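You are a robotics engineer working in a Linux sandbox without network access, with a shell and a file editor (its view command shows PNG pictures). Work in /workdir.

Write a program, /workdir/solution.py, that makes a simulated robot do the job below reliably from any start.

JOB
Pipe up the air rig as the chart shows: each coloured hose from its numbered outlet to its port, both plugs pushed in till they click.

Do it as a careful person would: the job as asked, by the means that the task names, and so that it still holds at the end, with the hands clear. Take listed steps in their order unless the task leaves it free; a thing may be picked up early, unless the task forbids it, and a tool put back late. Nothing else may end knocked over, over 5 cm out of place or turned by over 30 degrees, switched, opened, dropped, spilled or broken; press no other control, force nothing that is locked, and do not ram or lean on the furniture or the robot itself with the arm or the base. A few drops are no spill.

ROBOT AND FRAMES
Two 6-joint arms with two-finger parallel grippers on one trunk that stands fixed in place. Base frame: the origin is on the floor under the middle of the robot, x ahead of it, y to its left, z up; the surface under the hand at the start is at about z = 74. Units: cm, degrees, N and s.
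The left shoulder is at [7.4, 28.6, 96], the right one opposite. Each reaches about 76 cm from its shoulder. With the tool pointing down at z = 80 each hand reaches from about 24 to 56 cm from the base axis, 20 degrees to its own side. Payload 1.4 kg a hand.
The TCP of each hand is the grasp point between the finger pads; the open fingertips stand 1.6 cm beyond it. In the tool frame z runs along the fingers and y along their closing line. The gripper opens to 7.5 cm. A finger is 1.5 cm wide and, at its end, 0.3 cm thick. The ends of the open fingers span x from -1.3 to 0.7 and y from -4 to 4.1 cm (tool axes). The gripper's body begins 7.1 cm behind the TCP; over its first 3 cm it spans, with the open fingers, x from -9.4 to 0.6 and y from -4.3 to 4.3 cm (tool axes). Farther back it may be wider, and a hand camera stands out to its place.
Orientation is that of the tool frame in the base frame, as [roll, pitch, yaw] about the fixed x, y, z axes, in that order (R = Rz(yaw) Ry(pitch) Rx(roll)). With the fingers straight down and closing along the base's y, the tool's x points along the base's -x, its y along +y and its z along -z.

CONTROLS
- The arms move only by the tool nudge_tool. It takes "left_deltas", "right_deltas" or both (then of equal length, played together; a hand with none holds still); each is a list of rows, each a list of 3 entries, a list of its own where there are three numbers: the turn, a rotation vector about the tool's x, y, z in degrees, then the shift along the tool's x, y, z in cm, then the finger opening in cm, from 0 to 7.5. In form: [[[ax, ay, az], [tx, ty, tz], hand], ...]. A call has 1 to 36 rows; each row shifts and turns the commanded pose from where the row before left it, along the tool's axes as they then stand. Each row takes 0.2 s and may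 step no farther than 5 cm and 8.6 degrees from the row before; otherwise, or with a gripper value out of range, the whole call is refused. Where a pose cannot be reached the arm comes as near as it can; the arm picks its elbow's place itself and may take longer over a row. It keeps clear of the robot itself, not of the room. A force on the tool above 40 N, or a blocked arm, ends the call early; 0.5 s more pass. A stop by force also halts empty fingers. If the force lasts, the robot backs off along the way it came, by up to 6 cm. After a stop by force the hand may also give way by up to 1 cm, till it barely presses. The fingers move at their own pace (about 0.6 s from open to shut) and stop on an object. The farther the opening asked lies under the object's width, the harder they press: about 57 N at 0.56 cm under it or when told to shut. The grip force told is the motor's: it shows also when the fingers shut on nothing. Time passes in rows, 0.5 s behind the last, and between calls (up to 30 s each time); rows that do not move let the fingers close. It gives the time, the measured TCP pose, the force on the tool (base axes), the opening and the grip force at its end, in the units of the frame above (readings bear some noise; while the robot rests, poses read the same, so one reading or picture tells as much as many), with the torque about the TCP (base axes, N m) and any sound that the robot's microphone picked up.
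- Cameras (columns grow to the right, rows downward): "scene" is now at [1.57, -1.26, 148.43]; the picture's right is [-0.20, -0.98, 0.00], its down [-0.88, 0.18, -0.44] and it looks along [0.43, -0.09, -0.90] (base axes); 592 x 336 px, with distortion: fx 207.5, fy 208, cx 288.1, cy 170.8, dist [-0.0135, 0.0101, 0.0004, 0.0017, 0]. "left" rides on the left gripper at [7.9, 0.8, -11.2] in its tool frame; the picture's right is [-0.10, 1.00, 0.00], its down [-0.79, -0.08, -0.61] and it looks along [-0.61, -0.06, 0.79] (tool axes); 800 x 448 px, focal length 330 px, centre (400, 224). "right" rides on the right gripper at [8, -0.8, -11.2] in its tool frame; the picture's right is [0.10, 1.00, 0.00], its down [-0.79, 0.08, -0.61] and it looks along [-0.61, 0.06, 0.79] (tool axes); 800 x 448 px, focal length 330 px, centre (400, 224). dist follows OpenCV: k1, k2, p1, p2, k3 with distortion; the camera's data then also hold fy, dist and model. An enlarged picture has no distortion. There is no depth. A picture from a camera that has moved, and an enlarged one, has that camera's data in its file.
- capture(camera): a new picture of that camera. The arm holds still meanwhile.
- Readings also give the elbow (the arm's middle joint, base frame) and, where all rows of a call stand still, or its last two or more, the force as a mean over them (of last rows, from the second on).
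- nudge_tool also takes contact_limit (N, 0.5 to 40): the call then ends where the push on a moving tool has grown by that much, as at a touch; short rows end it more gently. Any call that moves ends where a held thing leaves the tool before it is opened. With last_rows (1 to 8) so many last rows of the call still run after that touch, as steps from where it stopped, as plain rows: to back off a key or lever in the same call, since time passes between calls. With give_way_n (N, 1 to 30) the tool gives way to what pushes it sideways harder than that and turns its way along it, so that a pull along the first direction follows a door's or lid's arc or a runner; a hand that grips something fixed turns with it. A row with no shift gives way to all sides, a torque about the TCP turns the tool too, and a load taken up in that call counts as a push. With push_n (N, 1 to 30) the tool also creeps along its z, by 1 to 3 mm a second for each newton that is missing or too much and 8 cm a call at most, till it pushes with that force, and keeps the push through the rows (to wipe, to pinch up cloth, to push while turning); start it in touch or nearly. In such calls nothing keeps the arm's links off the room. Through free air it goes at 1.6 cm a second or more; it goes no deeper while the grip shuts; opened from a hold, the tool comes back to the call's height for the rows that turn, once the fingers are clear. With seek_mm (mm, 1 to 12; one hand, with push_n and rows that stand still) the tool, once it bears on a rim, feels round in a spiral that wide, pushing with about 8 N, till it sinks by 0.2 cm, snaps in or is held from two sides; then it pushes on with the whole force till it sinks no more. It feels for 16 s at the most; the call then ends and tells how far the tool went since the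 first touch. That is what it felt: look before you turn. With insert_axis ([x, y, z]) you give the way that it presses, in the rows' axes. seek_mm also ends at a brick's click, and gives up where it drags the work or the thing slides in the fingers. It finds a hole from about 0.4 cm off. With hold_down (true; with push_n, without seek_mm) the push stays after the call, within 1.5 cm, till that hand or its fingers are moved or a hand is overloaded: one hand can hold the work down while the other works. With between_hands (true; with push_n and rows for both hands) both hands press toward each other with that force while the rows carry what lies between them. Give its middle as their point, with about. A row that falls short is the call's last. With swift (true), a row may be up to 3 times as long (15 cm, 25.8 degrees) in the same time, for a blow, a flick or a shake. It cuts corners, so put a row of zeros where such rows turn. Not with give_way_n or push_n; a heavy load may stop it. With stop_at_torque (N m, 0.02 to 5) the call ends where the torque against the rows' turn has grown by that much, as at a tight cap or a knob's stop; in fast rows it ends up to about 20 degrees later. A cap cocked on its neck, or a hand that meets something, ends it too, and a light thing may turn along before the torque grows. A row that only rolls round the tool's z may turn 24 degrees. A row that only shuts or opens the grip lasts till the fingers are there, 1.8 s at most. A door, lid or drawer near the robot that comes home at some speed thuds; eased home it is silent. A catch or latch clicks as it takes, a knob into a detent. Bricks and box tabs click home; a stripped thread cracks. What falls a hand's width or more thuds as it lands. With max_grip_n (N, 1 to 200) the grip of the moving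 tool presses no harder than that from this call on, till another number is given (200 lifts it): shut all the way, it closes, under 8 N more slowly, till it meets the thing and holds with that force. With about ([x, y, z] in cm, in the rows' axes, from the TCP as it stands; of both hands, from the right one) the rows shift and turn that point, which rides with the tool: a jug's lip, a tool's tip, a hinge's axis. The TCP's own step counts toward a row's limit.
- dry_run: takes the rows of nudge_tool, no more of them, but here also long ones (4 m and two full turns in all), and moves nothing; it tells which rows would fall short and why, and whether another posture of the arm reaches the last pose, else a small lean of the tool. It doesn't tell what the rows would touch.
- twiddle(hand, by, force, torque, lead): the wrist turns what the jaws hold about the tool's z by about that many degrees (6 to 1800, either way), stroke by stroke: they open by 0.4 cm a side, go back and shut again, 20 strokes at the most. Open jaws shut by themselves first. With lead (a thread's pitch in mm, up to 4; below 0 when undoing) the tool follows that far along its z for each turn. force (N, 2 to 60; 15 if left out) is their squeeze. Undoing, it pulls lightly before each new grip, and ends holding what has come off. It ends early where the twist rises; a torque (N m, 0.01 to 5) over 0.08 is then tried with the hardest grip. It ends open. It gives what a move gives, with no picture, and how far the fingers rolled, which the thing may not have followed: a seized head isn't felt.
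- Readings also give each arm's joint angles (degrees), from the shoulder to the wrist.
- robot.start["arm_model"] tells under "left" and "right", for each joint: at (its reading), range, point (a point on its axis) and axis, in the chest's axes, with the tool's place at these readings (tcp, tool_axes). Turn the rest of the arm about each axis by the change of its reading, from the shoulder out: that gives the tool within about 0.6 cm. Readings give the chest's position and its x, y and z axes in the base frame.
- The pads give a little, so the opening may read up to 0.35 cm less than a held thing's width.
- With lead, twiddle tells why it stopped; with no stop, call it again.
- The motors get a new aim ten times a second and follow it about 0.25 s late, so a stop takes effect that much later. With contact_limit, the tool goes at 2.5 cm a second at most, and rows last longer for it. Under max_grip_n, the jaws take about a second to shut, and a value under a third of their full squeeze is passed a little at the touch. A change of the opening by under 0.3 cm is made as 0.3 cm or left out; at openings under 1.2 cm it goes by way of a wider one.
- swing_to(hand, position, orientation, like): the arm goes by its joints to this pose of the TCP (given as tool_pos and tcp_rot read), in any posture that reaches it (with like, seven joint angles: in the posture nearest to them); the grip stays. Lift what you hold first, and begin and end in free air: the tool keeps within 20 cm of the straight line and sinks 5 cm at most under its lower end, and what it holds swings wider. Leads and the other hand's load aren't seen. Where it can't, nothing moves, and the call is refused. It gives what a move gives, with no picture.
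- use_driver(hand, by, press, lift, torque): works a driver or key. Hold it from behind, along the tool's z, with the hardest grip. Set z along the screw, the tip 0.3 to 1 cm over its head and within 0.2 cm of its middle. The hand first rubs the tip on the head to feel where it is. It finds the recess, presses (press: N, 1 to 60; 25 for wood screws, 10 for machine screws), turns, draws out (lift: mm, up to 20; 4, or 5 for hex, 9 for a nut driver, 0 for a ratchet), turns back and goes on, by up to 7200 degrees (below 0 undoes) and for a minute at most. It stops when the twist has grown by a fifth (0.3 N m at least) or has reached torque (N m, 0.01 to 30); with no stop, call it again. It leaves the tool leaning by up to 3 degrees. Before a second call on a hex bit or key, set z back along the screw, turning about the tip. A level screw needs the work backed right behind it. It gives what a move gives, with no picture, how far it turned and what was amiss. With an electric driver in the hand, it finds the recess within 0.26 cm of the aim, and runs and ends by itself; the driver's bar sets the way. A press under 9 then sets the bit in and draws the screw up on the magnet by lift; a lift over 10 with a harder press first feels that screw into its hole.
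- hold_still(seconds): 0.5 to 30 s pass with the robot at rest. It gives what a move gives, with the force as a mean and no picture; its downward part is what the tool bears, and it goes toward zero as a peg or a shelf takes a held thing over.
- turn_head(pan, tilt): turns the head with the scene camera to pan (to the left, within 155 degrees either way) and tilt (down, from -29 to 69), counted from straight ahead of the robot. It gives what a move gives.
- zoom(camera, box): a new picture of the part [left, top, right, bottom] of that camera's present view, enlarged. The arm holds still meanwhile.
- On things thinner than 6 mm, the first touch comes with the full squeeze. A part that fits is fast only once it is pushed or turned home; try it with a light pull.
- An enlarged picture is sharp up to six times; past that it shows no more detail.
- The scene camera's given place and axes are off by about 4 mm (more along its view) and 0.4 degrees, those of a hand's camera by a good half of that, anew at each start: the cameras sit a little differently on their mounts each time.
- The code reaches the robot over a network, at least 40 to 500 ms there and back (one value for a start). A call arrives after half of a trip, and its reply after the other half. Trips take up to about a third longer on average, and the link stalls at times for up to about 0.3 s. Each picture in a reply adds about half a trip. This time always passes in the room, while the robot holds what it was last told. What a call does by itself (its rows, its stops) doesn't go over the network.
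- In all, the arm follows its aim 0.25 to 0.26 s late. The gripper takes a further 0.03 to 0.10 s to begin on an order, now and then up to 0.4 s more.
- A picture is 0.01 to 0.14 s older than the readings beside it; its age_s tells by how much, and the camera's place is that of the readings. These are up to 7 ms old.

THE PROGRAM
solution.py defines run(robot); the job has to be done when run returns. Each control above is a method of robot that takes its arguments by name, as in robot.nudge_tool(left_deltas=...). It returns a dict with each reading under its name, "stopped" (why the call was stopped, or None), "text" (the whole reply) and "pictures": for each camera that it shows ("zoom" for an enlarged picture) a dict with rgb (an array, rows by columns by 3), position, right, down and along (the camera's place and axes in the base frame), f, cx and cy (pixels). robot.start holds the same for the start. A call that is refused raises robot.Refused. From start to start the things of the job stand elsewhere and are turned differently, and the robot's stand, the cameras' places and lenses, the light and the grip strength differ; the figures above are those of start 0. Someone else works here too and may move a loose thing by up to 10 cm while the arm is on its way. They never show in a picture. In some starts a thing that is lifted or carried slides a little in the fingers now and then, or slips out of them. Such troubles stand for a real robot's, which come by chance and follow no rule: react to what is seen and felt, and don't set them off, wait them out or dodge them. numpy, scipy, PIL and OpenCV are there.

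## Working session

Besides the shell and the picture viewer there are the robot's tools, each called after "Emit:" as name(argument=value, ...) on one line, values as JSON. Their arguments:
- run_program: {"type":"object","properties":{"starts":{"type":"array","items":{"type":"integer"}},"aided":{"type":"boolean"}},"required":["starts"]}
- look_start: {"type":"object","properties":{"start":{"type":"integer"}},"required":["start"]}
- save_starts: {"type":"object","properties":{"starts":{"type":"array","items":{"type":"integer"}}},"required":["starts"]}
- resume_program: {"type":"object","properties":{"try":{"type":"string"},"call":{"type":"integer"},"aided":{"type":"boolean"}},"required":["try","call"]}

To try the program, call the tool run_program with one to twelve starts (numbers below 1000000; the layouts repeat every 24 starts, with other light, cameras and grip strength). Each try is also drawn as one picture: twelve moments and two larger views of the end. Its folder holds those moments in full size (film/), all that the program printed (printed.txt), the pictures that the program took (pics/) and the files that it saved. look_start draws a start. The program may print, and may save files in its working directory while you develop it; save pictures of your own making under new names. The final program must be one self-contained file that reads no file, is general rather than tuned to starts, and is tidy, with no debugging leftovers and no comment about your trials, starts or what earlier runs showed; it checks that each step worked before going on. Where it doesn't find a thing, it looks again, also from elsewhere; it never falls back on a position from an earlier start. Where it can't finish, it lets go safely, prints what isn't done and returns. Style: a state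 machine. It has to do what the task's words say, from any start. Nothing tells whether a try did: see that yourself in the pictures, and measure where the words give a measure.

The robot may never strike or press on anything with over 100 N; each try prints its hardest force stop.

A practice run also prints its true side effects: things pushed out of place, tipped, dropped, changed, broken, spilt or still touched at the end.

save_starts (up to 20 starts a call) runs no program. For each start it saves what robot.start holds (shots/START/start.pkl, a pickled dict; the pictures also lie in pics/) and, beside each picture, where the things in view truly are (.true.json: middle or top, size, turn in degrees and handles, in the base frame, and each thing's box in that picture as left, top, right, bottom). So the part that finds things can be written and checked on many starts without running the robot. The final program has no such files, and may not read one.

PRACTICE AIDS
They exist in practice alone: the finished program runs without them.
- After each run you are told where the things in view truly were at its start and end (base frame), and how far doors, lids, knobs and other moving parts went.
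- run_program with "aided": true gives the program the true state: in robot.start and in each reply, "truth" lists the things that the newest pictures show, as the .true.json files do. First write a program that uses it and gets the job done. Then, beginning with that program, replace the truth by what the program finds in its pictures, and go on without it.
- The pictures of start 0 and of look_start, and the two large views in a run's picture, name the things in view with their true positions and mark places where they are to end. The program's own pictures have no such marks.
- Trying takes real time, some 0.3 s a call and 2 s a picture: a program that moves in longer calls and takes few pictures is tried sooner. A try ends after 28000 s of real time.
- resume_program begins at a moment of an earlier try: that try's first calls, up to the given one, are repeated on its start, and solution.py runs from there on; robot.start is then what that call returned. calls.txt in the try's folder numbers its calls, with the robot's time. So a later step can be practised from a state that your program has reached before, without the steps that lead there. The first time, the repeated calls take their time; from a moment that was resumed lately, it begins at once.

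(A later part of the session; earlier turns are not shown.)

```bash
cd /workdir && cat src/20_rig.py src/30_plug.py
```

```text
# ---------------------------------------------------------------- the rig

class Rig:
    """The rig's place, and the calibration of both arms on the blue rings of its sockets."""
    SOCKETS = {"LID UP": 18.2, "LID DOWN": 13.2, "1": 7.6, "2": 3.8, "3": 0.0, "4": -3.8, "5": -7.6,
               "CLAMP SHUT": -13.8, "SWING OVER": -20.4, "SWING HOME": -25.4}  # leftward from outlet 3
    HEIGHT = TABLE + 3.55
    # how far an arm may be off: its joints, its camera's turn and shift, its base
    PRIOR = np.r_[[0.5, 0.5, 0.5, 2.5, 2.0, 2.5], [0.22] * 3, [0.15, 0.15, 0.45], [0.8, 0.3, 0.2]]
    SLACK = np.array([0.15, 0.08, 0.08, 0.15, 0.15, 0.15])  # and each joint in one picture
    FINGERTIPS = np.array([[0.57, -3.9, 1.27], [0.57, 3.9, 1.27]])  # as measure_fingertips sees them, tool axes

    def __init__(self, arms):
        self.arms = arms
        self.place = None  # x, y and heading at the ring of outlet 3
        self.sightings = []  # (view, socket names, pixels)
        self.fingertips = []  # (view, pixels)

    @property
    def axes(self):
        """Into the face, to the left and up."""
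        return frame(self.place[2])

    def point(self, local):
        return np.array([self.place[0], self.place[1], self.HEIGHT]) + np.asarray(local, float) @ self.axes.T

    def local(self, points):
        return (points - self.point([0, 0, 0])) @ self.axes

    def socket(self, name):
        return self.point([0, self.SOCKETS[name], 0])

    def find(self, view):
        """Adds a view whose rings alone tell which socket is which; says whether they do."""
        pixels = ring_blobs(view)
        names = self.name_rings(view.on_level(pixels, self.HEIGHT)) if len(pixels) >= 6 else {}
        if not names:
            return False
        pixels = pixels[list(names.values())]
        if self.place is None:
            offsets = np.array([self.SOCKETS[name] for name in names])
            x, y, _ = view.on_level(pixels, self.HEIGHT).mean(axis=0)
            self.place = np.array([x, y - offsets.mean(), 0.0])
        self.sightings.append((view, list(names), pixels))
        self.calibrate()
        self.sightings.pop()
        return self.add(view, reach=1.0)

    def name_rings(self, points):
        """Socket names for ring places, by their spacing; nothing unless one naming is clearly best."""
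        offsets = np.array(list(self.SOCKETS.values()))
        namings = {}
        for i, j in itertools.permutations(range(len(points)), 2):
            line = points[i] - points[j]
            length = np.linalg.norm(line)
            if length < 8 or abs(heading_of(line) - 90) > 35:
                continue
            along, beside = (points - points[j]) @ line / length, np.cross(points - points[j], line)[:, 2] / length
            for a, b in itertools.combinations(offsets, 2):
                if 0.75 < length / (a - b) < 1.33:
                    miss = np.hypot(along * (a - b) / length + b - offsets[:, None], beside)
                    pairs = tuple((s, miss[s].argmin()) for s in np.flatnonzero(miss.min(axis=1) < 0.5))
                    namings[pairs] = len(pairs)
        best = max(namings, key=namings.get, default=())
        rival = max((n for pairs, n in namings.items() if len(set(pairs) & set(best)) < 2), default=0)
        if len(best) < 6 or rival >= len(best):
            return {}
        return {list(self.SOCKETS)[s]: i for s, i in best}

    def add(self, view, names=SOCKETS, reach=0.6):
        """Measures the rings near where they are expected, and calibrates anew."""
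        view.place_camera()
        seen = {name: self.measure_ring(view, name, reach) for name in names}
        seen = {name: pixel for name, pixel in seen.items() if pixel is not None}
        if len(seen) < 2:
            return False
        self.sightings.append((view, list(seen), np.array(list(seen.values()))))
        self.calibrate()
        good = [name for name in seen if np.linalg.norm(view.project(self.socket(name)) - seen[name]) < 1.2]
        if len(good) < len(seen):
            self.sightings.pop()
            if len(good) >= 2:
                self.sightings.append((view, good, np.array([seen[name] for name in good])))
            self.calibrate()
        return len(good) >= 2

    def face_patch(self, view, name, half, cell, picture=None):
        """The picture of the face round a socket as seen from straight ahead, or None."""
        ticks = np.arange(-round(half / cell), round(half / cell) + 1) * cell
        left, up = np.meshgrid(ticks, ticks)
        pixels = view.project(self.point(np.dstack([0 * left, left + self.SOCKETS[name], up])))
        if not view.holds(pixels[len(ticks) // 2, len(ticks) // 2], 8):
            return None
        return view.sample(pixels, picture)

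    def measure_ring(self, view, name, reach):
        """The pixel of a ring's middle, or None where it is not plainly seen."""
        cell = 0.04
        sight = self.socket(name) - view.position
        distance = np.linalg.norm(sight)
        if distance > 55 or sight @ self.axes[:, 0] < 0.45 * distance:
            return None
        patch = self.face_patch(view, name, 1.2 + reach, cell)
        if patch is None:
            return None
        radius = np.hypot(*np.mgrid[-30:31, -30:31]) * cell
        blur = 0.9 * distance / view.f / cell
        ring = cv2.GaussianBlur(np.float32((radius > 0.75) & (radius < 1.0)), (0, 0), blur)
        score = cv2.matchTemplate(np.clip(blueness(patch), 0, 0.4), ring, cv2.TM_CCOEFF_NORMED)
        peak = peak_of(score)
        if peak is None or score.max() < 0.75:
            return None
        left, up = (peak - (len(score) - 1) / 2) * cell
        return view.project(self.point([0, left + self.SOCKETS[name], up]))

    def measure_fingertips(self, views):
        """Finds the open fingers' ends in views of one camera; they tell how it sits on the hand."""
        view = views[0]
        light = np.max([other.colours.max(axis=2) for other in views], axis=0)
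        pixels, expected = [], view.project(view.tool[0] + self.FINGERTIPS @ view.tool[1].T)
        for pixel in np.int32(expected):
            (left, top), (right, bottom) = pixel - 28, pixel + 28
            window = cv2.resize(light[top:bottom, left:right], None, fx=4, fy=4, interpolation=cv2.INTER_CUBIC)
            dark, bright = np.percentile(window, [3, 70])
            _, blobs, stats, _ = cv2.connectedComponentsWithStats(np.uint8(window < (dark + bright) / 2))
            finger = np.argwhere(blobs == 1 + stats[1:, cv2.CC_STAT_AREA].argmax())
            if dark > 0.6 * bright or finger[0, 0] == 0:
                return False
            pixels.append((finger[:960, ::-1].mean(axis=0) + 0.5) / 4 - 0.5 + [left, top])
        if abs(np.diff(pixels - expected, axis=0)[0, 1]) > 4:
            return False
        self.fingertips.append((view, np.array(pixels)))
        return True

    def calibrate(self):
        """Fits the rig's place and the errors of both arms to all the rings and fingertips seen."""
        arms = list(self.arms.values())
        prior = np.r_[self.PRIOR, self.PRIOR, 100.0, 100.0, 10.0]
        for _ in range(4):
            state = np.concatenate([np.r_[arm.offset, arm.mount, arm.base] for arm in arms] + [self.place])
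            normal = np.diag(prior ** -2.0)
            pull = -normal @ np.r_[state[:30], 0, 0, state[32]]
            for view, pixels in self.fingertips:
                view.place_camera()
                points = view.tool[0] + self.FINGERTIPS @ view.tool[1].T
                slopes = np.zeros((4, 33))
                slopes[:, 15 * arms.index(view.arm) + 6:][:, :6] = view.slopes(points)[0][:, 6:12]
                normal += slopes.T @ slopes / 0.7 ** 2
                pull += slopes.T @ (pixels - view.project(points)).ravel() / 0.7 ** 2
            for view, names, pixels in self.sightings:
                points = np.array([self.socket(name) for name in names])
                view.slack = np.zeros(6)
                view.place_camera()
                miss = (pixels - view.project(points)).ravel()
                by_arm, by_point = view.slopes(points)
                slopes = np.zeros((len(miss), 33))
                slopes[:, 15 * arms.index(view.arm):][:, :15] = by_arm
                slopes[:, 30:32] = by_point[:, :, :2].reshape(-1, 2)
                swing = np.cross(UP, points - self.point([0, 0, 0])) * np.pi / 180
                slopes[:, 32] = np.einsum("nij,nj->ni", by_point, swing).ravel()
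                by_slack = by_arm[:, :6] * self.SLACK
                loose = by_slack @ by_slack.T
                noise = np.full(len(miss), 0.25 ** 2)
                left_over = noise * np.linalg.solve(loose + np.diag(noise), miss)
                weight = np.linalg.inv(loose + np.diag(noise + left_over ** 2))
                normal += slopes.T @ weight @ slopes
                pull += slopes.T @ weight @ miss
                view.slack = self.SLACK * (by_slack.T @ weight @ miss)
            change = np.linalg.solve(normal, pull)
            state += change
            for arm, errors in zip(arms, state[:30].reshape(2, 15)):
                arm.offset, arm.mount, arm.base = np.split(errors, [6, 12])
            self.place = state[30:]
            if np.abs(change).max() < 0.02:
                break
        for view, _, _ in self.sightings:
            view.place_camera()


def blueness(rgb):
    return (rgb[..., 2] - rgb[..., 0]) / (rgb[..., 2] + rgb[..., 0] + 0.1)


def peak_of(score):
    """The column and row of a map's highest point, or None where that is at its edge."""
    row, column = np.unravel_index(score.argmax(), score.shape)
    if not (0 < row < score.shape[0] - 1 and 0 < column < score.shape[1] - 1):
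        return None
    lines = score[row, column - 1:column + 2], score[row - 1:row + 2, column]
    return np.array([column, row]) + [(a - c) / (2 * (a - 2 * b + c) - 1e-9) for a, b, c in lines]


def ring_blobs(view):
    """The pixels of all blue rings in a picture."""
    blue = cv2.resize(blueness(view.colours), None, fx=3, fy=3, interpolation=cv2.INTER_CUBIC)
    found = []
    for threshold in (0.08, 0.13, 0.19):
        contours, nesting = cv2.findContours(np.uint8(blue > threshold), cv2.RETR_CCOMP, cv2.CHAIN_APPROX_NONE)
        for index, inner in enumerate(contours):
            parent = nesting[0][index][3]
            if parent < 0 or len(inner) < 20:
                continue
            outer = contours[parent]
            middle, size, _ = cv2.fitEllipse(outer)
            pixel = (np.array(middle) + 0.5) / 3 - 0.5
            area = cv2.contourArea(outer)
            if (abs(area / (np.pi / 4 * size[0] * size[1] + 1) - 1) < 0.05 and cv2.contourArea(inner) > 0.15 * area
                    and all(np.linalg.norm(pixel - other) > 4 for other in found)):
                found.append(pixel)
    return np.array(found).reshape(-1, 2)


# ---------------------------------------------------------------- plugs

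COLOURS = ("blue", "red", "yellow", "black", "green")
HOSE_RADIUS = 0.25
SLEEVE_RADIUS = 0.65
TIP = 3.03  # from the sleeve's middle to the tip of the nose
TAIL = 1.92  # and to where the hose begins


def tint(rgb, colour):
    """How much each pixel has of a hose colour, however bright the light; for black, how dark it is."""
    red, green, blue = np.moveaxis(np.log(rgb + np.float32(0.03)), -1, 0)
    if colour == "red":
        return red - green - 0.5 * np.abs(green - blue)
    if colour == "green":
        return green - np.maximum(red, blue)
    if colour == "blue":
        return blue - red
    if colour == "yellow":
        return np.minimum(red, green) - blue - 0.1
    return -np.maximum(np.maximum(red, green), blue)


def plug_part(sides, *rings):
    """The corners of a convex part of the plug, from (place along the axis, radius) of its rings."""
    angles = (np.arange(sides) + 0.5) * 2 * np.pi / sides
    return np.vstack([np.c_[np.full(sides, x), r * np.cos(angles), r * np.sin(angles)] for x, r in rings])


PLUG_PARTS = [  # from the hose to the nose: corners, and whether it has the hose's colour
    (plug_part(12, (-TAIL - 1.0, HOSE_RADIUS), (-TAIL - 0.02, HOSE_RADIUS)), True),
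    (plug_part(16, (-TAIL - 0.02, 0.34), (-TAIL, 0.34)), True),
    (plug_part(16, (-TAIL, 0.36), (-1.13, 0.47)), False),
    (plug_part(8, (-1.13, 0.704), (1.13, 0.704)), True),
    (plug_part(16, (1.13, 0.61), (1.63, 0.61)), False),
    (plug_part(16, (1.63, 0.3), (TIP - 0.2, 0.3), (TIP, 0.2)), False),
]


class Plug:
    """A plug's colour and pose: the middle of its sleeve, and axes with x toward the nose."""

    def __init__(self, colour, place, axes, score=0.0):
        self.colour, self.place, self.axes, self.score = colour, place, axes, score

    @property
    def heading(self):
        return heading_of(self.axes[:, 0])

    def point(self, along):
        return self.place + along * self.axes[:, 0]

    def outline(self, view, spacing=0.14):
        """Points on the plug's edges that a view shows (plug axes), the edges' directions, and their kind:
        1 where the hose's colour lies inside the edge, -1 where it lies outside, 0 between greys."""
        camera = (view.position - self.place) @ self.axes
        parts = sorted(PLUG_PARTS, key=lambda part: max(part[0][:, 0].min() - camera[0], camera[0] - part[0][:, 0].max()))
        hulls = []
        for corners, _ in parts:
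            pixels = view.project(self.place + corners @ self.axes.T)
            order = cv2.convexHull(np.float32(pixels), returnPoints=False)[:, 0]
            hulls.append((corners[order], pixels[order]))
        scale = view.f / np.linalg.norm(camera)
        found = []
        for k, (corners, pixels) in enumerate(hulls):
            lengths = np.linalg.norm(np.roll(pixels, -1, axis=0) - pixels, axis=1)
            marks = np.arange(spacing / 2, lengths.sum() / scale, spacing) * scale
            side = np.searchsorted(np.cumsum(lengths), marks)
            ways = (np.roll(corners, -1, axis=0) - corners)[side]
            points = corners[side] + ways * (1 - (np.cumsum(lengths)[side] - marks) / lengths[side])[:, None]
            spots = view.project(self.place + points @ self.axes.T)
            within = [depth_inside(other, spots) / scale for _, other in hulls]
            shown = points[:, 0] > -TAIL - 0.95
            for nearer in within[:k]:
                shown &= nearer < -0.03
            behind = np.zeros(len(points))
            for other in range(len(parts) - 1, k, -1):
                behind[within[other] > 0.02] = parts[other][1]
            kind = parts[k][1] - behind
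            shown &= (kind != 0) | (not parts[k][1])
            found.append((points[shown], unit(ways[shown]), kind[shown]))
        return [np.concatenate(column) for column in zip(*found)]


def depth_inside(polygon, spots):
    """How far spots lie inside a convex polygon; below zero outside it."""
    sides = unit(np.roll(polygon, -1, axis=0) - polygon)
    away = spots[:, None] - polygon
    return (sides[:, 0] * away[..., 1] - sides[:, 1] * away[..., 0]).min(axis=1)


class Edges:
    """The edges of a view round a plug, blurred by some length, to hold poses of the plug against."""

    def __init__(self, view, plug, blur):
        self.view = view
        scale = view.f / np.linalg.norm(plug.place - view.position)
        middle = view.project(plug.place)
        self.corner = np.clip(middle - 6 * scale, 0, np.array(view.rgb.shape[1::-1]) - 8).astype(int)
        end = np.maximum(middle + 6 * scale, self.corner + 8).astype(int)
        crop = view.colours[self.corner[1]:end[1], self.corner[0]:end[0]]
        sigma = max(blur * scale, 0.5)
        layers = cv2.GaussianBlur(np.dstack([tint(crop, plug.colour), tint(crop, "black")]), (0, 0), sigma)
        slopes = [cv2.Sobel(layers, cv2.CV_32F, dx, 1 - dx) for dx in (1, 0)]
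        self.slopes = np.dstack(slopes) * np.float32(np.hypot(sigma, 0.8) * 2.5 / 8)
        self.points, self.ways, self.kind = plug.outline(view)

    def scores(self, places, axes):
        """How well the outline lies on edges for each of many poses, from 0 to 1."""
        points = places[:, None] + self.points @ axes.transpose(0, 2, 1)
        pixels = self.view.project(points)
        ways = unit(self.view.project(points + 0.1 * self.ways @ axes.transpose(0, 2, 1)) - pixels)
        slopes = self.view.sample(pixels - self.corner, self.slopes)
        inward = slopes[..., 2:] * ways[..., :1] - slopes[..., :2] * ways[..., 1:]
        hue = inward[..., 0] * self.kind
        grey = np.abs(inward[..., 1])
        fits = np.where(self.kind != 0, hue / (np.abs(hue) + 0.3), 0.6 * grey / (grey + 0.15))
        return (fits * self.view.holds(pixels, 1)).sum(axis=1) / np.where(self.kind != 0, 1.0, 0.6).sum()


def fit_plug(views, plug, spread, blurs=(0.2, 0.1, 0.04), draws=150):
    """The pose near a plug's that best suits the views. The spread says how far it may lie off:
    along, to the left and up (plug axes), then by turns about the left and the up axis."""
    random = np.random.default_rng(0)
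    spread = np.array(spread, float)
    mean, cover = np.zeros(5), np.diag(spread ** 2 + 1e-10)
    best = plug

    def poses(changes):
        turns = Rotation.from_rotvec(np.c_[0 * changes[:, 0], changes[:, 3:]], degrees=True).as_matrix()
        return plug.place + changes[:, :3] @ plug.axes.T, plug.axes @ turns

    for blur in blurs:
        edges = [Edges(view, best, blur) for view in views]
        for _ in range(4):
            changes = np.vstack([mean, random.multivariate_normal(mean, cover, draws, method="cholesky")])
            scores = np.mean([edge.scores(*poses(changes)) for edge in edges], axis=0)
            ranks = np.argsort(-scores + 0.002 * ((changes / (spread + 1e-5)) ** 2).sum(axis=1))
            elite = changes[ranks[:draws // 8]]
            cover = 0.8 * (elite - mean).T @ (elite - mean) / len(elite) + 0.2 * cover
            mean = elite[:draws // 20].mean(axis=0)
        places, axes = poses(mean[None])
        best = Plug(plug.colour, places[0], axes[0], np.mean([edge.scores(places, axes)[0] for edge in edges]))
        cover = cover + np.diag((0.15 * spread) ** 2) * blur / blurs[0]
    return best
```

```bash
cd /workdir && cat src/40_bench.py src/50_hand.py
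```

```text
# ---------------------------------------------------------------- the bench

BARE, OTHER, UNSEEN = 5, 6, 7  # labels beside those of the five colours


def box(xs, ys, zs):
    return np.array(list(itertools.product(xs, ys, zs)), float)


RIG_PARTS = [box((0, 6.6), (-28.8, 21.4), (-3.6, 2.9)), box((0.6, 6.6), (-29.2, 22.6), (2.9, 7.6))]  # rig axes


def gripper_parts(opening):
    """The corners of the gripper's convex parts, in tool axes."""
    parts = [box((-9.6, 0.7), (-4.6, 4.6), (-14.0, -6.6))]
    for side in (-1, 1):
        inner, tip, root = side * opening / 2, side * (opening / 2 + 0.35), side * (opening / 2 + 2.4)
        parts.append(np.vstack([box((-0.7, 0.4), (inner, tip), (1.6,)), box((0.9,), (inner, root), (-6.3,)),
                                box((-6.3,), (inner, root), (-4.7,))]))
        parts.append(box((-9.6, 0.9), (inner, root), (-7.5, -5.4)))
    return parts


def paint(canvas, view, corners, value, margin=0):
    """Fills the outline of a convex body in a picture."""
    if view.depth(corners).max() > 1:
        front, back = (corners[(view.depth(corners) > 1) == side] for side in (True, False))
        cuts = [a + (b - a) * (view.depth(a) - 1) / (view.depth(a) - view.depth(b)) for a in front for b in back]
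        hull = cv2.convexHull(np.int32(np.round(view.project(np.vstack([front] + cuts)))))
        cv2.fillConvexPoly(canvas, hull, value)
        if margin:
            cv2.polylines(canvas, [hull], True, value, 2 * margin)


def label_view(view, rig):
    """Gives each pixel a label: a hose colour's index, BARE bench, something OTHER, or UNSEEN."""
    colours = view.colours
    light = colours.max(axis=2)
    small = cv2.resize(light, None, fx=0.25, fy=0.25, interpolation=cv2.INTER_AREA)
    bench = cv2.morphologyEx(small, cv2.MORPH_CLOSE, cv2.getStructuringElement(cv2.MORPH_ELLIPSE, (17, 17)))
    bench = cv2.resize(cv2.blur(bench, (5, 5)), light.shape[::-1])
    labels = np.full(light.shape, OTHER, np.uint8)
    warmth = cv2.blur(colours[..., 0] - colours[..., 2], (5, 5)) / (light + 0.03)
    labels[(warmth > 0.04) & (light > 0.5 * bench)] = BARE
    labels[light < 0.42 * bench] = COLOURS.index("black")
    for colour, least in (("yellow", 0.4), ("green", 0.2), ("blue", 0.25), ("red", 0.3)):
        labels[tint(colours, colour) > least] = COLOURS.index(colour)
    for part in RIG_PARTS:
        paint(labels, view, rig.point(part), UNSEEN, 2)
    for part in gripper_parts(view.opening):
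        paint(labels, view, view.tool[0] + part @ view.tool[1].T, UNSEEN, 5)
    for arm in rig.arms.values():
        if arm is not view.arm:
            place, axes, _, joints = arm.links(arm.q)
            paint(labels, view, place + box((-10, 10), (-7, 7), (-22, 2.5)) @ axes.T, UNSEEN, 5)
            paint(labels, view, (joints[2:5, None] + box(*[(-5, 5)] * 3)).reshape(-1, 3), UNSEEN, 5)
    rows, columns = np.indices(light.shape)
    ground = view.on_level(np.dstack([columns, rows]), TABLE)
    local = rig.local(ground)
    behind = (local[..., 0] > 3) & (local[..., 1] > -27) & (local[..., 1] < 20)
    far = np.linalg.norm(ground - view.position, axis=2) > 65
    labels[behind | far | (local[..., 0] > 26) | (ground[..., 0] < 14)] = UNSEEN
    return labels


def likeness(view, labels, colour, places, headings):
    """How well the labels suit a plug lying at each of these poses, up to 1."""
    marks = [(-0.8, 0, 1), (0, 0, 1), (0.8, 0, 1), (-0.6, 0.4, 1), (-0.6, -0.4, 1), (0.6, 0.4, 1), (0.6, -0.4, 1),
             (-2.6, 0, 2), (-3.2, 0, 2), (2.7, 0, -2), (3.6, 0, -2), (-2.7, 0.9, -1), (-2.7, -0.9, -1),
             (0, 1.4, -1), (0, -1.4, -1)]
    along, beside, weight = np.array(marks).T
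    ahead = level(headings).T if np.ndim(headings) == 0 else np.array([level(h) for h in headings])
    points = places[:, None] + along[:, None] * ahead[:, None] + beside[:, None] * np.cross(UP, ahead)[:, None]
    mask = cv2.GaussianBlur(np.float32(labels == COLOURS.index(colour)), (0, 0), 1.0)
    return view.sample(view.project(points), mask) @ weight / weight.clip(0).sum()


def spot_plugs(view, labels, colour, height=TABLE + SLEEVE_RADIUS):
    """The plugs of a colour that lie on the bench in a view, the likeliest first."""
    inside = cv2.distanceTransform(np.uint8(labels == COLOURS.index(colour)), cv2.DIST_L2, 5)
    pixels = np.argwhere((inside > 2.5) & (inside >= cv2.dilate(inside, np.ones((5, 5)))))[:, ::-1]
    places = view.on_level(pixels, height)
    widths = (2 * inside[pixels[:, 1], pixels[:, 0]] - 1) * view.depth(places) / view.f
    tried, plugs = [], []
    for k in np.argsort(-widths):
        if not 0.85 < widths[k] < 2.4 or len(tried) > 7 or any(np.linalg.norm(places[k] - p) < 1.3 for p in tried):
            continue
        tried.append(places[k])
        trials = box((-0.6, -0.3, 0, 0.3, 0.6), (-0.6, -0.3, 0, 0.3, 0.6), range(0, 360, 10))
        spots = places[k] + trials * [1, 1, 0]
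        likes = likeness(view, labels, colour, spots, trials[:, 2])
        if likes.max() > 0.5:
            best = likes.argmax()
            plug = fit_plug([view], Plug(colour, spots[best], frame(trials[best, 2])), [0.3, 0.2, 0, 0, 6], (0.15, 0.06), 80)
            plugs += [plug] if plug.score > 0.3 else []
    plugs.sort(key=lambda plug: -plug.score)
    return [p for k, p in enumerate(plugs) if all(np.linalg.norm(p.place - q.place) > 1.1 for q in plugs[:k])]



def hide_plug(canvas, view, plug, value, margin=0.0):
    """Fills the outline of a plug in a picture, with a margin."""
    for corners, _ in PLUG_PARTS[1:]:
        paint(canvas, view, plug.place + corners @ plug.axes.T, value, int(round(margin * view.f / view.depth(plug.place))))


class Bench:
    """What some views show of the bench: the loose plugs, and a map of all that lies on it."""
    CELL = 0.25
    POINTS = np.dstack([*np.mgrid[14:86:CELL, -68:72:CELL], np.full((288, 560), TABLE + HOSE_RADIUS)])

    def __init__(self, rig, views, loose, filled):
        """loose: how many plugs of each colour to look for; filled: the colour in each socket that is done."""
        self.rig = rig
        self.plugs = [plug for colour, count in loose.items() for plug in self.gather(views, colour, filled)[:count]]
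        self.map = np.full(self.POINTS.shape[:2], UNSEEN, np.uint8)
        best = np.zeros(self.map.shape)
        for view in views:
            labels = view.labels.copy()
            for plug in self.plugs:
                outline = np.zeros_like(labels)
                hide_plug(outline, view, plug, 1, 0.3)
                labels[(outline > 0) & np.isin(labels, [COLOURS.index(plug.colour), COLOURS.index("black"), OTHER])] = BARE
            seen = cv2.remap(labels, np.float32(view.project(self.POINTS)), None, cv2.INTER_NEAREST, borderValue=UNSEEN)
            sharpness = (view.position[2] - TABLE) / ((self.POINTS - view.position) ** 2).sum(axis=2)
            better = (seen != UNSEEN) & (view.depth(self.POINTS) > 2) & (sharpness > best)
            self.map[better], best[better] = seen[better], sharpness[better]
        specks = cv2.morphologyEx(np.uint8(self.map == OTHER), cv2.MORPH_OPEN, np.ones((2, 2))) == 0
        self.map[(self.map == OTHER) & specks] = BARE
        self.local = rig.local(self.POINTS)
        self.fixed = np.zeros(self.map.shape, bool)  # under plugged plugs, and hoses on their way down from them
        for name, colour in filled.items():
            socket, tail = rig.socket(name), rig.socket(name) - 4 * rig.axes[:, 0]
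            raised = (self.map == COLOURS.index(colour)) & self.near(tail, tail - 3 * rig.axes[:, 0], 3.5)
            self.fixed |= self.near(socket, tail, 1.5) | (cv2.dilate(np.uint8(raised), np.ones((7, 7))) > 0)

    def gather(self, views, colour, filled):
        """The plugs of a colour that the views agree on, the surest first."""
        sockets = [self.rig.socket(name) - 1.8 * self.rig.axes[:, 0] for name in filled if filled[name] == colour]
        found = []
        for view in views:
            for plug in spot_plugs(view, view.labels, colour):
                sight = unit(plug.place - view.position)
                if all(np.linalg.norm(np.cross(sight, place - view.position)) > 1.6 for place in sockets):
                    found.append((plug.score * (30 / np.linalg.norm(plug.place - view.position)) ** 0.5, plug))
        found.sort(key=lambda pair: -pair[0])
        ranked = []
        for weight, plug in found:
            if all(np.linalg.norm(plug.place - other.place) > 1.25 for _, other in ranked):
                support = sum(w for w, other in found if np.linalg.norm(plug.place - other.place) < 1.25)
                ranked.append((weight + 0.3 * support, plug))
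        return [plug for weight, plug in sorted(ranked, key=lambda pair: -pair[0]) if weight > 0.45]

    def cells(self, points):
        index = np.round((points[..., :2] - self.POINTS[0, 0, :2]) / self.CELL).astype(int)
        index = np.clip(index, 0, np.array(self.map.shape) - 1)
        return index[..., 0], index[..., 1]

    def near(self, start, end, radius):
        """The cells within a radius of a stretch."""
        mask = np.zeros(self.map.shape, np.uint8)
        ends = [tuple(int(i) for i in self.cells(point)[::-1]) for point in (start, end)]
        return cv2.line(mask, *ends, 1, max(1, int(2 * radius / self.CELL))) > 0

    def room(self, own=None, passed=None):
        """Each cell's distance from the nearest thing, leaving out one plug and some cells."""
        taken = self.map != BARE
        if passed is not None:
            taken &= ~passed
        for plug in self.plugs:
            if plug is not own:
                taken |= self.near(plug.point(-1.3), plug.point(1.1), 0.7) | self.near(plug.place, plug.point(2.8), 0.35)
        return cv2.distanceTransform(np.uint8(~(taken | self.fixed)), cv2.DIST_L2, 5) * self.CELL

    def hose_at(self, plug):
        """The cells of a plug's own hose just behind it."""
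        return (self.map == COLOURS.index(plug.colour)) & self.near(plug.place, plug.point(-6), 2.0)

    def trace(self, colour, start):
        """How far along a hose each of its cells lies from a point; it may pass under other things."""
        own = self.map == COLOURS.index(colour)
        passable = (cv2.dilate(np.uint8(own), np.ones((9, 9))) > 0) & (self.map != BARE)
        passable = cv2.dilate(np.uint8(passable), np.ones((3, 3))) > 0
        front = self.near(start, start, 1.0)
        length = np.where(front, 0.0, np.inf)
        for step in range(1, int(46 / self.CELL)):
            kernel = cv2.getStructuringElement(cv2.MORPH_CROSS if step % 2 else cv2.MORPH_RECT, (3, 3))
            front = (cv2.dilate(np.uint8(front), kernel) > 0) & passable & np.isinf(length)
            length[front] = 1.0 + step * self.CELL
        return np.where(own, length, np.inf)

    def stretches(self, colour, length):
        """Straight bits of a traced hose: place, heading toward the trace's start, and length from there."""
        found = []
        for along in np.arange(2.5, 40, 1.0):
            count, parts, _, middles = cv2.connectedComponentsWithStats(np.uint8(np.abs(length - along) < 1.3))
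            for part in range(1, count):
                points, lengths = self.POINTS[parts == part], length[parts == part]
                if len(points) < 10:
                    continue
                spread, ways = np.linalg.eigh(np.cov(points[:, :2].T))
                if spread[0] < 0.3 ** 2 and spread[1] > 0.55 ** 2:
                    way = -ways[:, 1] * np.sign(np.cov(points[:, :2] @ ways[:, 1], lengths)[0, 1])
                    found.append((points.mean(axis=0), heading_of(way), along))
        return found


# ---------------------------------------------------------------- handling

GRIP = np.array([-0.45, 0.0, 1.33])  # where the middle of a held sleeve lies, tool axes
FINGER_END = box((-0.7, 0.4), (0,), (1.55,))
PLUG_TILTS = (30.0, 35.0, 39.0)  # the hand leans so much on a plug that is to go in
CARRY = TABLE + 9.5
LANE = -8.0  # the hand crosses the bench at least this far in front of the rig
KEEP_OUT = RIG_PARTS + [box((12, 40), (-19, 31), (-4, 30))]  # with the chart, rig axes
HAND_ZOOM = (290, 140, 510, 263)  # the part of a picture with the held plug and the socket ahead of it


def grip_pose(place, heading, tilt, gap=0.15):
    """The pose in which the fingers stand on both sides of a place, with a gap above the bench."""
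    axes = hand_axes(heading, tilt)
    x, y, _ = place - axes @ GRIP
    return np.array([x, y, TABLE + gap - (FINGER_END @ axes[2]).min()]), axes


def shifted(pose, by):
    return pose[0] + by, pose[1]


def hand_points(opening):
    """Points all over the gripper and its camera, tool axes."""
    parts = gripper_parts(opening) + [box((0, 9.8), (-3, 3), (-15, -9.8))]
    shares = np.linspace(0, 1, 7)[:, None]
    return np.vstack([a + shares * (b - a) for part in parts for a, b in itertools.combinations(part, 2)])


HAND_POINTS = hand_points(2.6)


def hand_fits(rig, pose):
    """Whether the hand in this pose is clear of the rig, the chart and the robot's stand."""
    points = pose[0] + HAND_POINTS @ pose[1].T
    local = rig.local(points)
    for part in KEEP_OUT:
        if ((local > part.min(axis=0) - 0.3) & (local < part.max(axis=0) + 0.3)).all(axis=1).any():
            return False
    return not ((points[:, 0] < 16.5) & (points[:, 2] < 92)).any()


def finger_opening(bench, room, place, heading, openings):
    """The first of these openings at which both fingertips come down on bare bench, or None."""
    for opening in openings:
        marks = box((-1.3, -0.5, 0.3), (-opening / 2 - 0.15, -opening / 2 + 0.4, opening / 2 - 0.4, opening / 2 + 0.15), (0,))
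        if room[bench.cells(place + marks @ frame(heading).T)].min() > 0.45:
            return opening
    return None


def within_reach(arm, pose):
    """This pose, or the nearest one toward the shoulder that the arm reaches."""
    inward = unit((arm.chain.points[0] - pose[0]) * [1, 1, 0])
    for step in range(20):
        if arm.reaches(shifted(pose, step * inward), elbow=20):
            return shifted(pose, step * inward)
    raise Trouble("a pose is out of reach")


def route(arm, rig, start, end):
    """The poses from one to another: up, back to the lane in front of the rig, along it, in and down."""
    legs = []
    for place, axes in (start, end):
        depth = rig.local(place)[0]
        high = np.array([place[0], place[1], max(place[2], CARRY if depth < -2 else CARRY + 4.5)])
        legs.append([within_reach(arm, (spot, axes)) for spot in (high, high - max(depth - LANE, 0) * rig.axes[:, 0])])
    poses = [start] + legs[0] + legs[1][::-1] + [end]
    return [b for a, b in zip(poses, poses[1:]) if b is end or np.linalg.norm(a[0] - b[0]) > 0.3 or not np.allclose(a[1], b[1])]


def placing(held, place, axes):
    """The tool's pose that brings a held plug (given in tool axes) to a place, with these axes."""
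    tool = axes @ held.axes.T
    return place - tool @ held.place, tool


def fit_held(view, held):
    """The pose of the plug between the fingers, in tool axes. One picture hardly tells
    how far off the plug is, so its sleeve is taken to be as high in the fingers as before."""
    place, tool = view.tool
    guess = Plug(held.colour, place + tool @ held.place, tool @ held.axes)
    plug = fit_plug([view], guess, [0.4, 0.05, 0.03, 3.0, 0.8])
    return Plug(held.colour, (plug.place - place) @ tool, tool.T @ plug.axes, plug.score)


def find_hole(view, rig, name, held):
    """The middle of a socket as this view places it, seen between the fingers and over the held plug."""
    cell, half, reach = 0.02, 1.1, 0.6
    shown = np.ones(view.rgb.shape[:2], np.float32)
    for part in gripper_parts(view.opening - 0.1):
        paint(shown, view, view.tool[0] + part @ view.tool[1].T, 0, 3)
    hide_plug(shown, view, Plug(held.colour, view.tool[0] + view.tool[1] @ held.place, view.tool[1] @ held.axes), 0, 0.1)
    patch, shown = rig.face_patch(view, name, half + reach, cell), rig.face_patch(view, name, half + reach, cell, shown)
    if patch is None:
        return None, 0.0
    radius = np.hypot(*np.mgrid[-55:56, -55:56]) * cell
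    layers = [(patch.mean(axis=2), np.interp(radius, [0.33, 0.39, 0.47], [0, 0.7, 1]), radius < 0.7),
              (blueness(patch), np.interp(radius, [0.72, 0.78, 0.97, 1.03], [0, 1, 1, 0]), (radius > 0.5) & (radius < half))]
    score = 0
    for picture, pattern, window in layers:
        def total(a, b):
            return cv2.matchTemplate(np.float32(shown * a), np.float32(window * b), cv2.TM_CCORR)
        count, of_picture, of_pattern = total(1, 1) + 1, total(picture, 1), total(1, pattern)
        spread = (total(picture ** 2, 1) - of_picture ** 2 / count) * (total(1, pattern ** 2) - of_pattern ** 2 / count)
        score += (total(picture, pattern) - of_picture * of_pattern / count) / np.sqrt(np.maximum(spread, 1.0)) / 2
    peak = peak_of(score)
    if peak is None:
        return None, 0.0
    left, up = (peak - (len(score) - 1) / 2) * cell
    return rig.point([0, left + rig.SOCKETS[name], up]), score.max()
```

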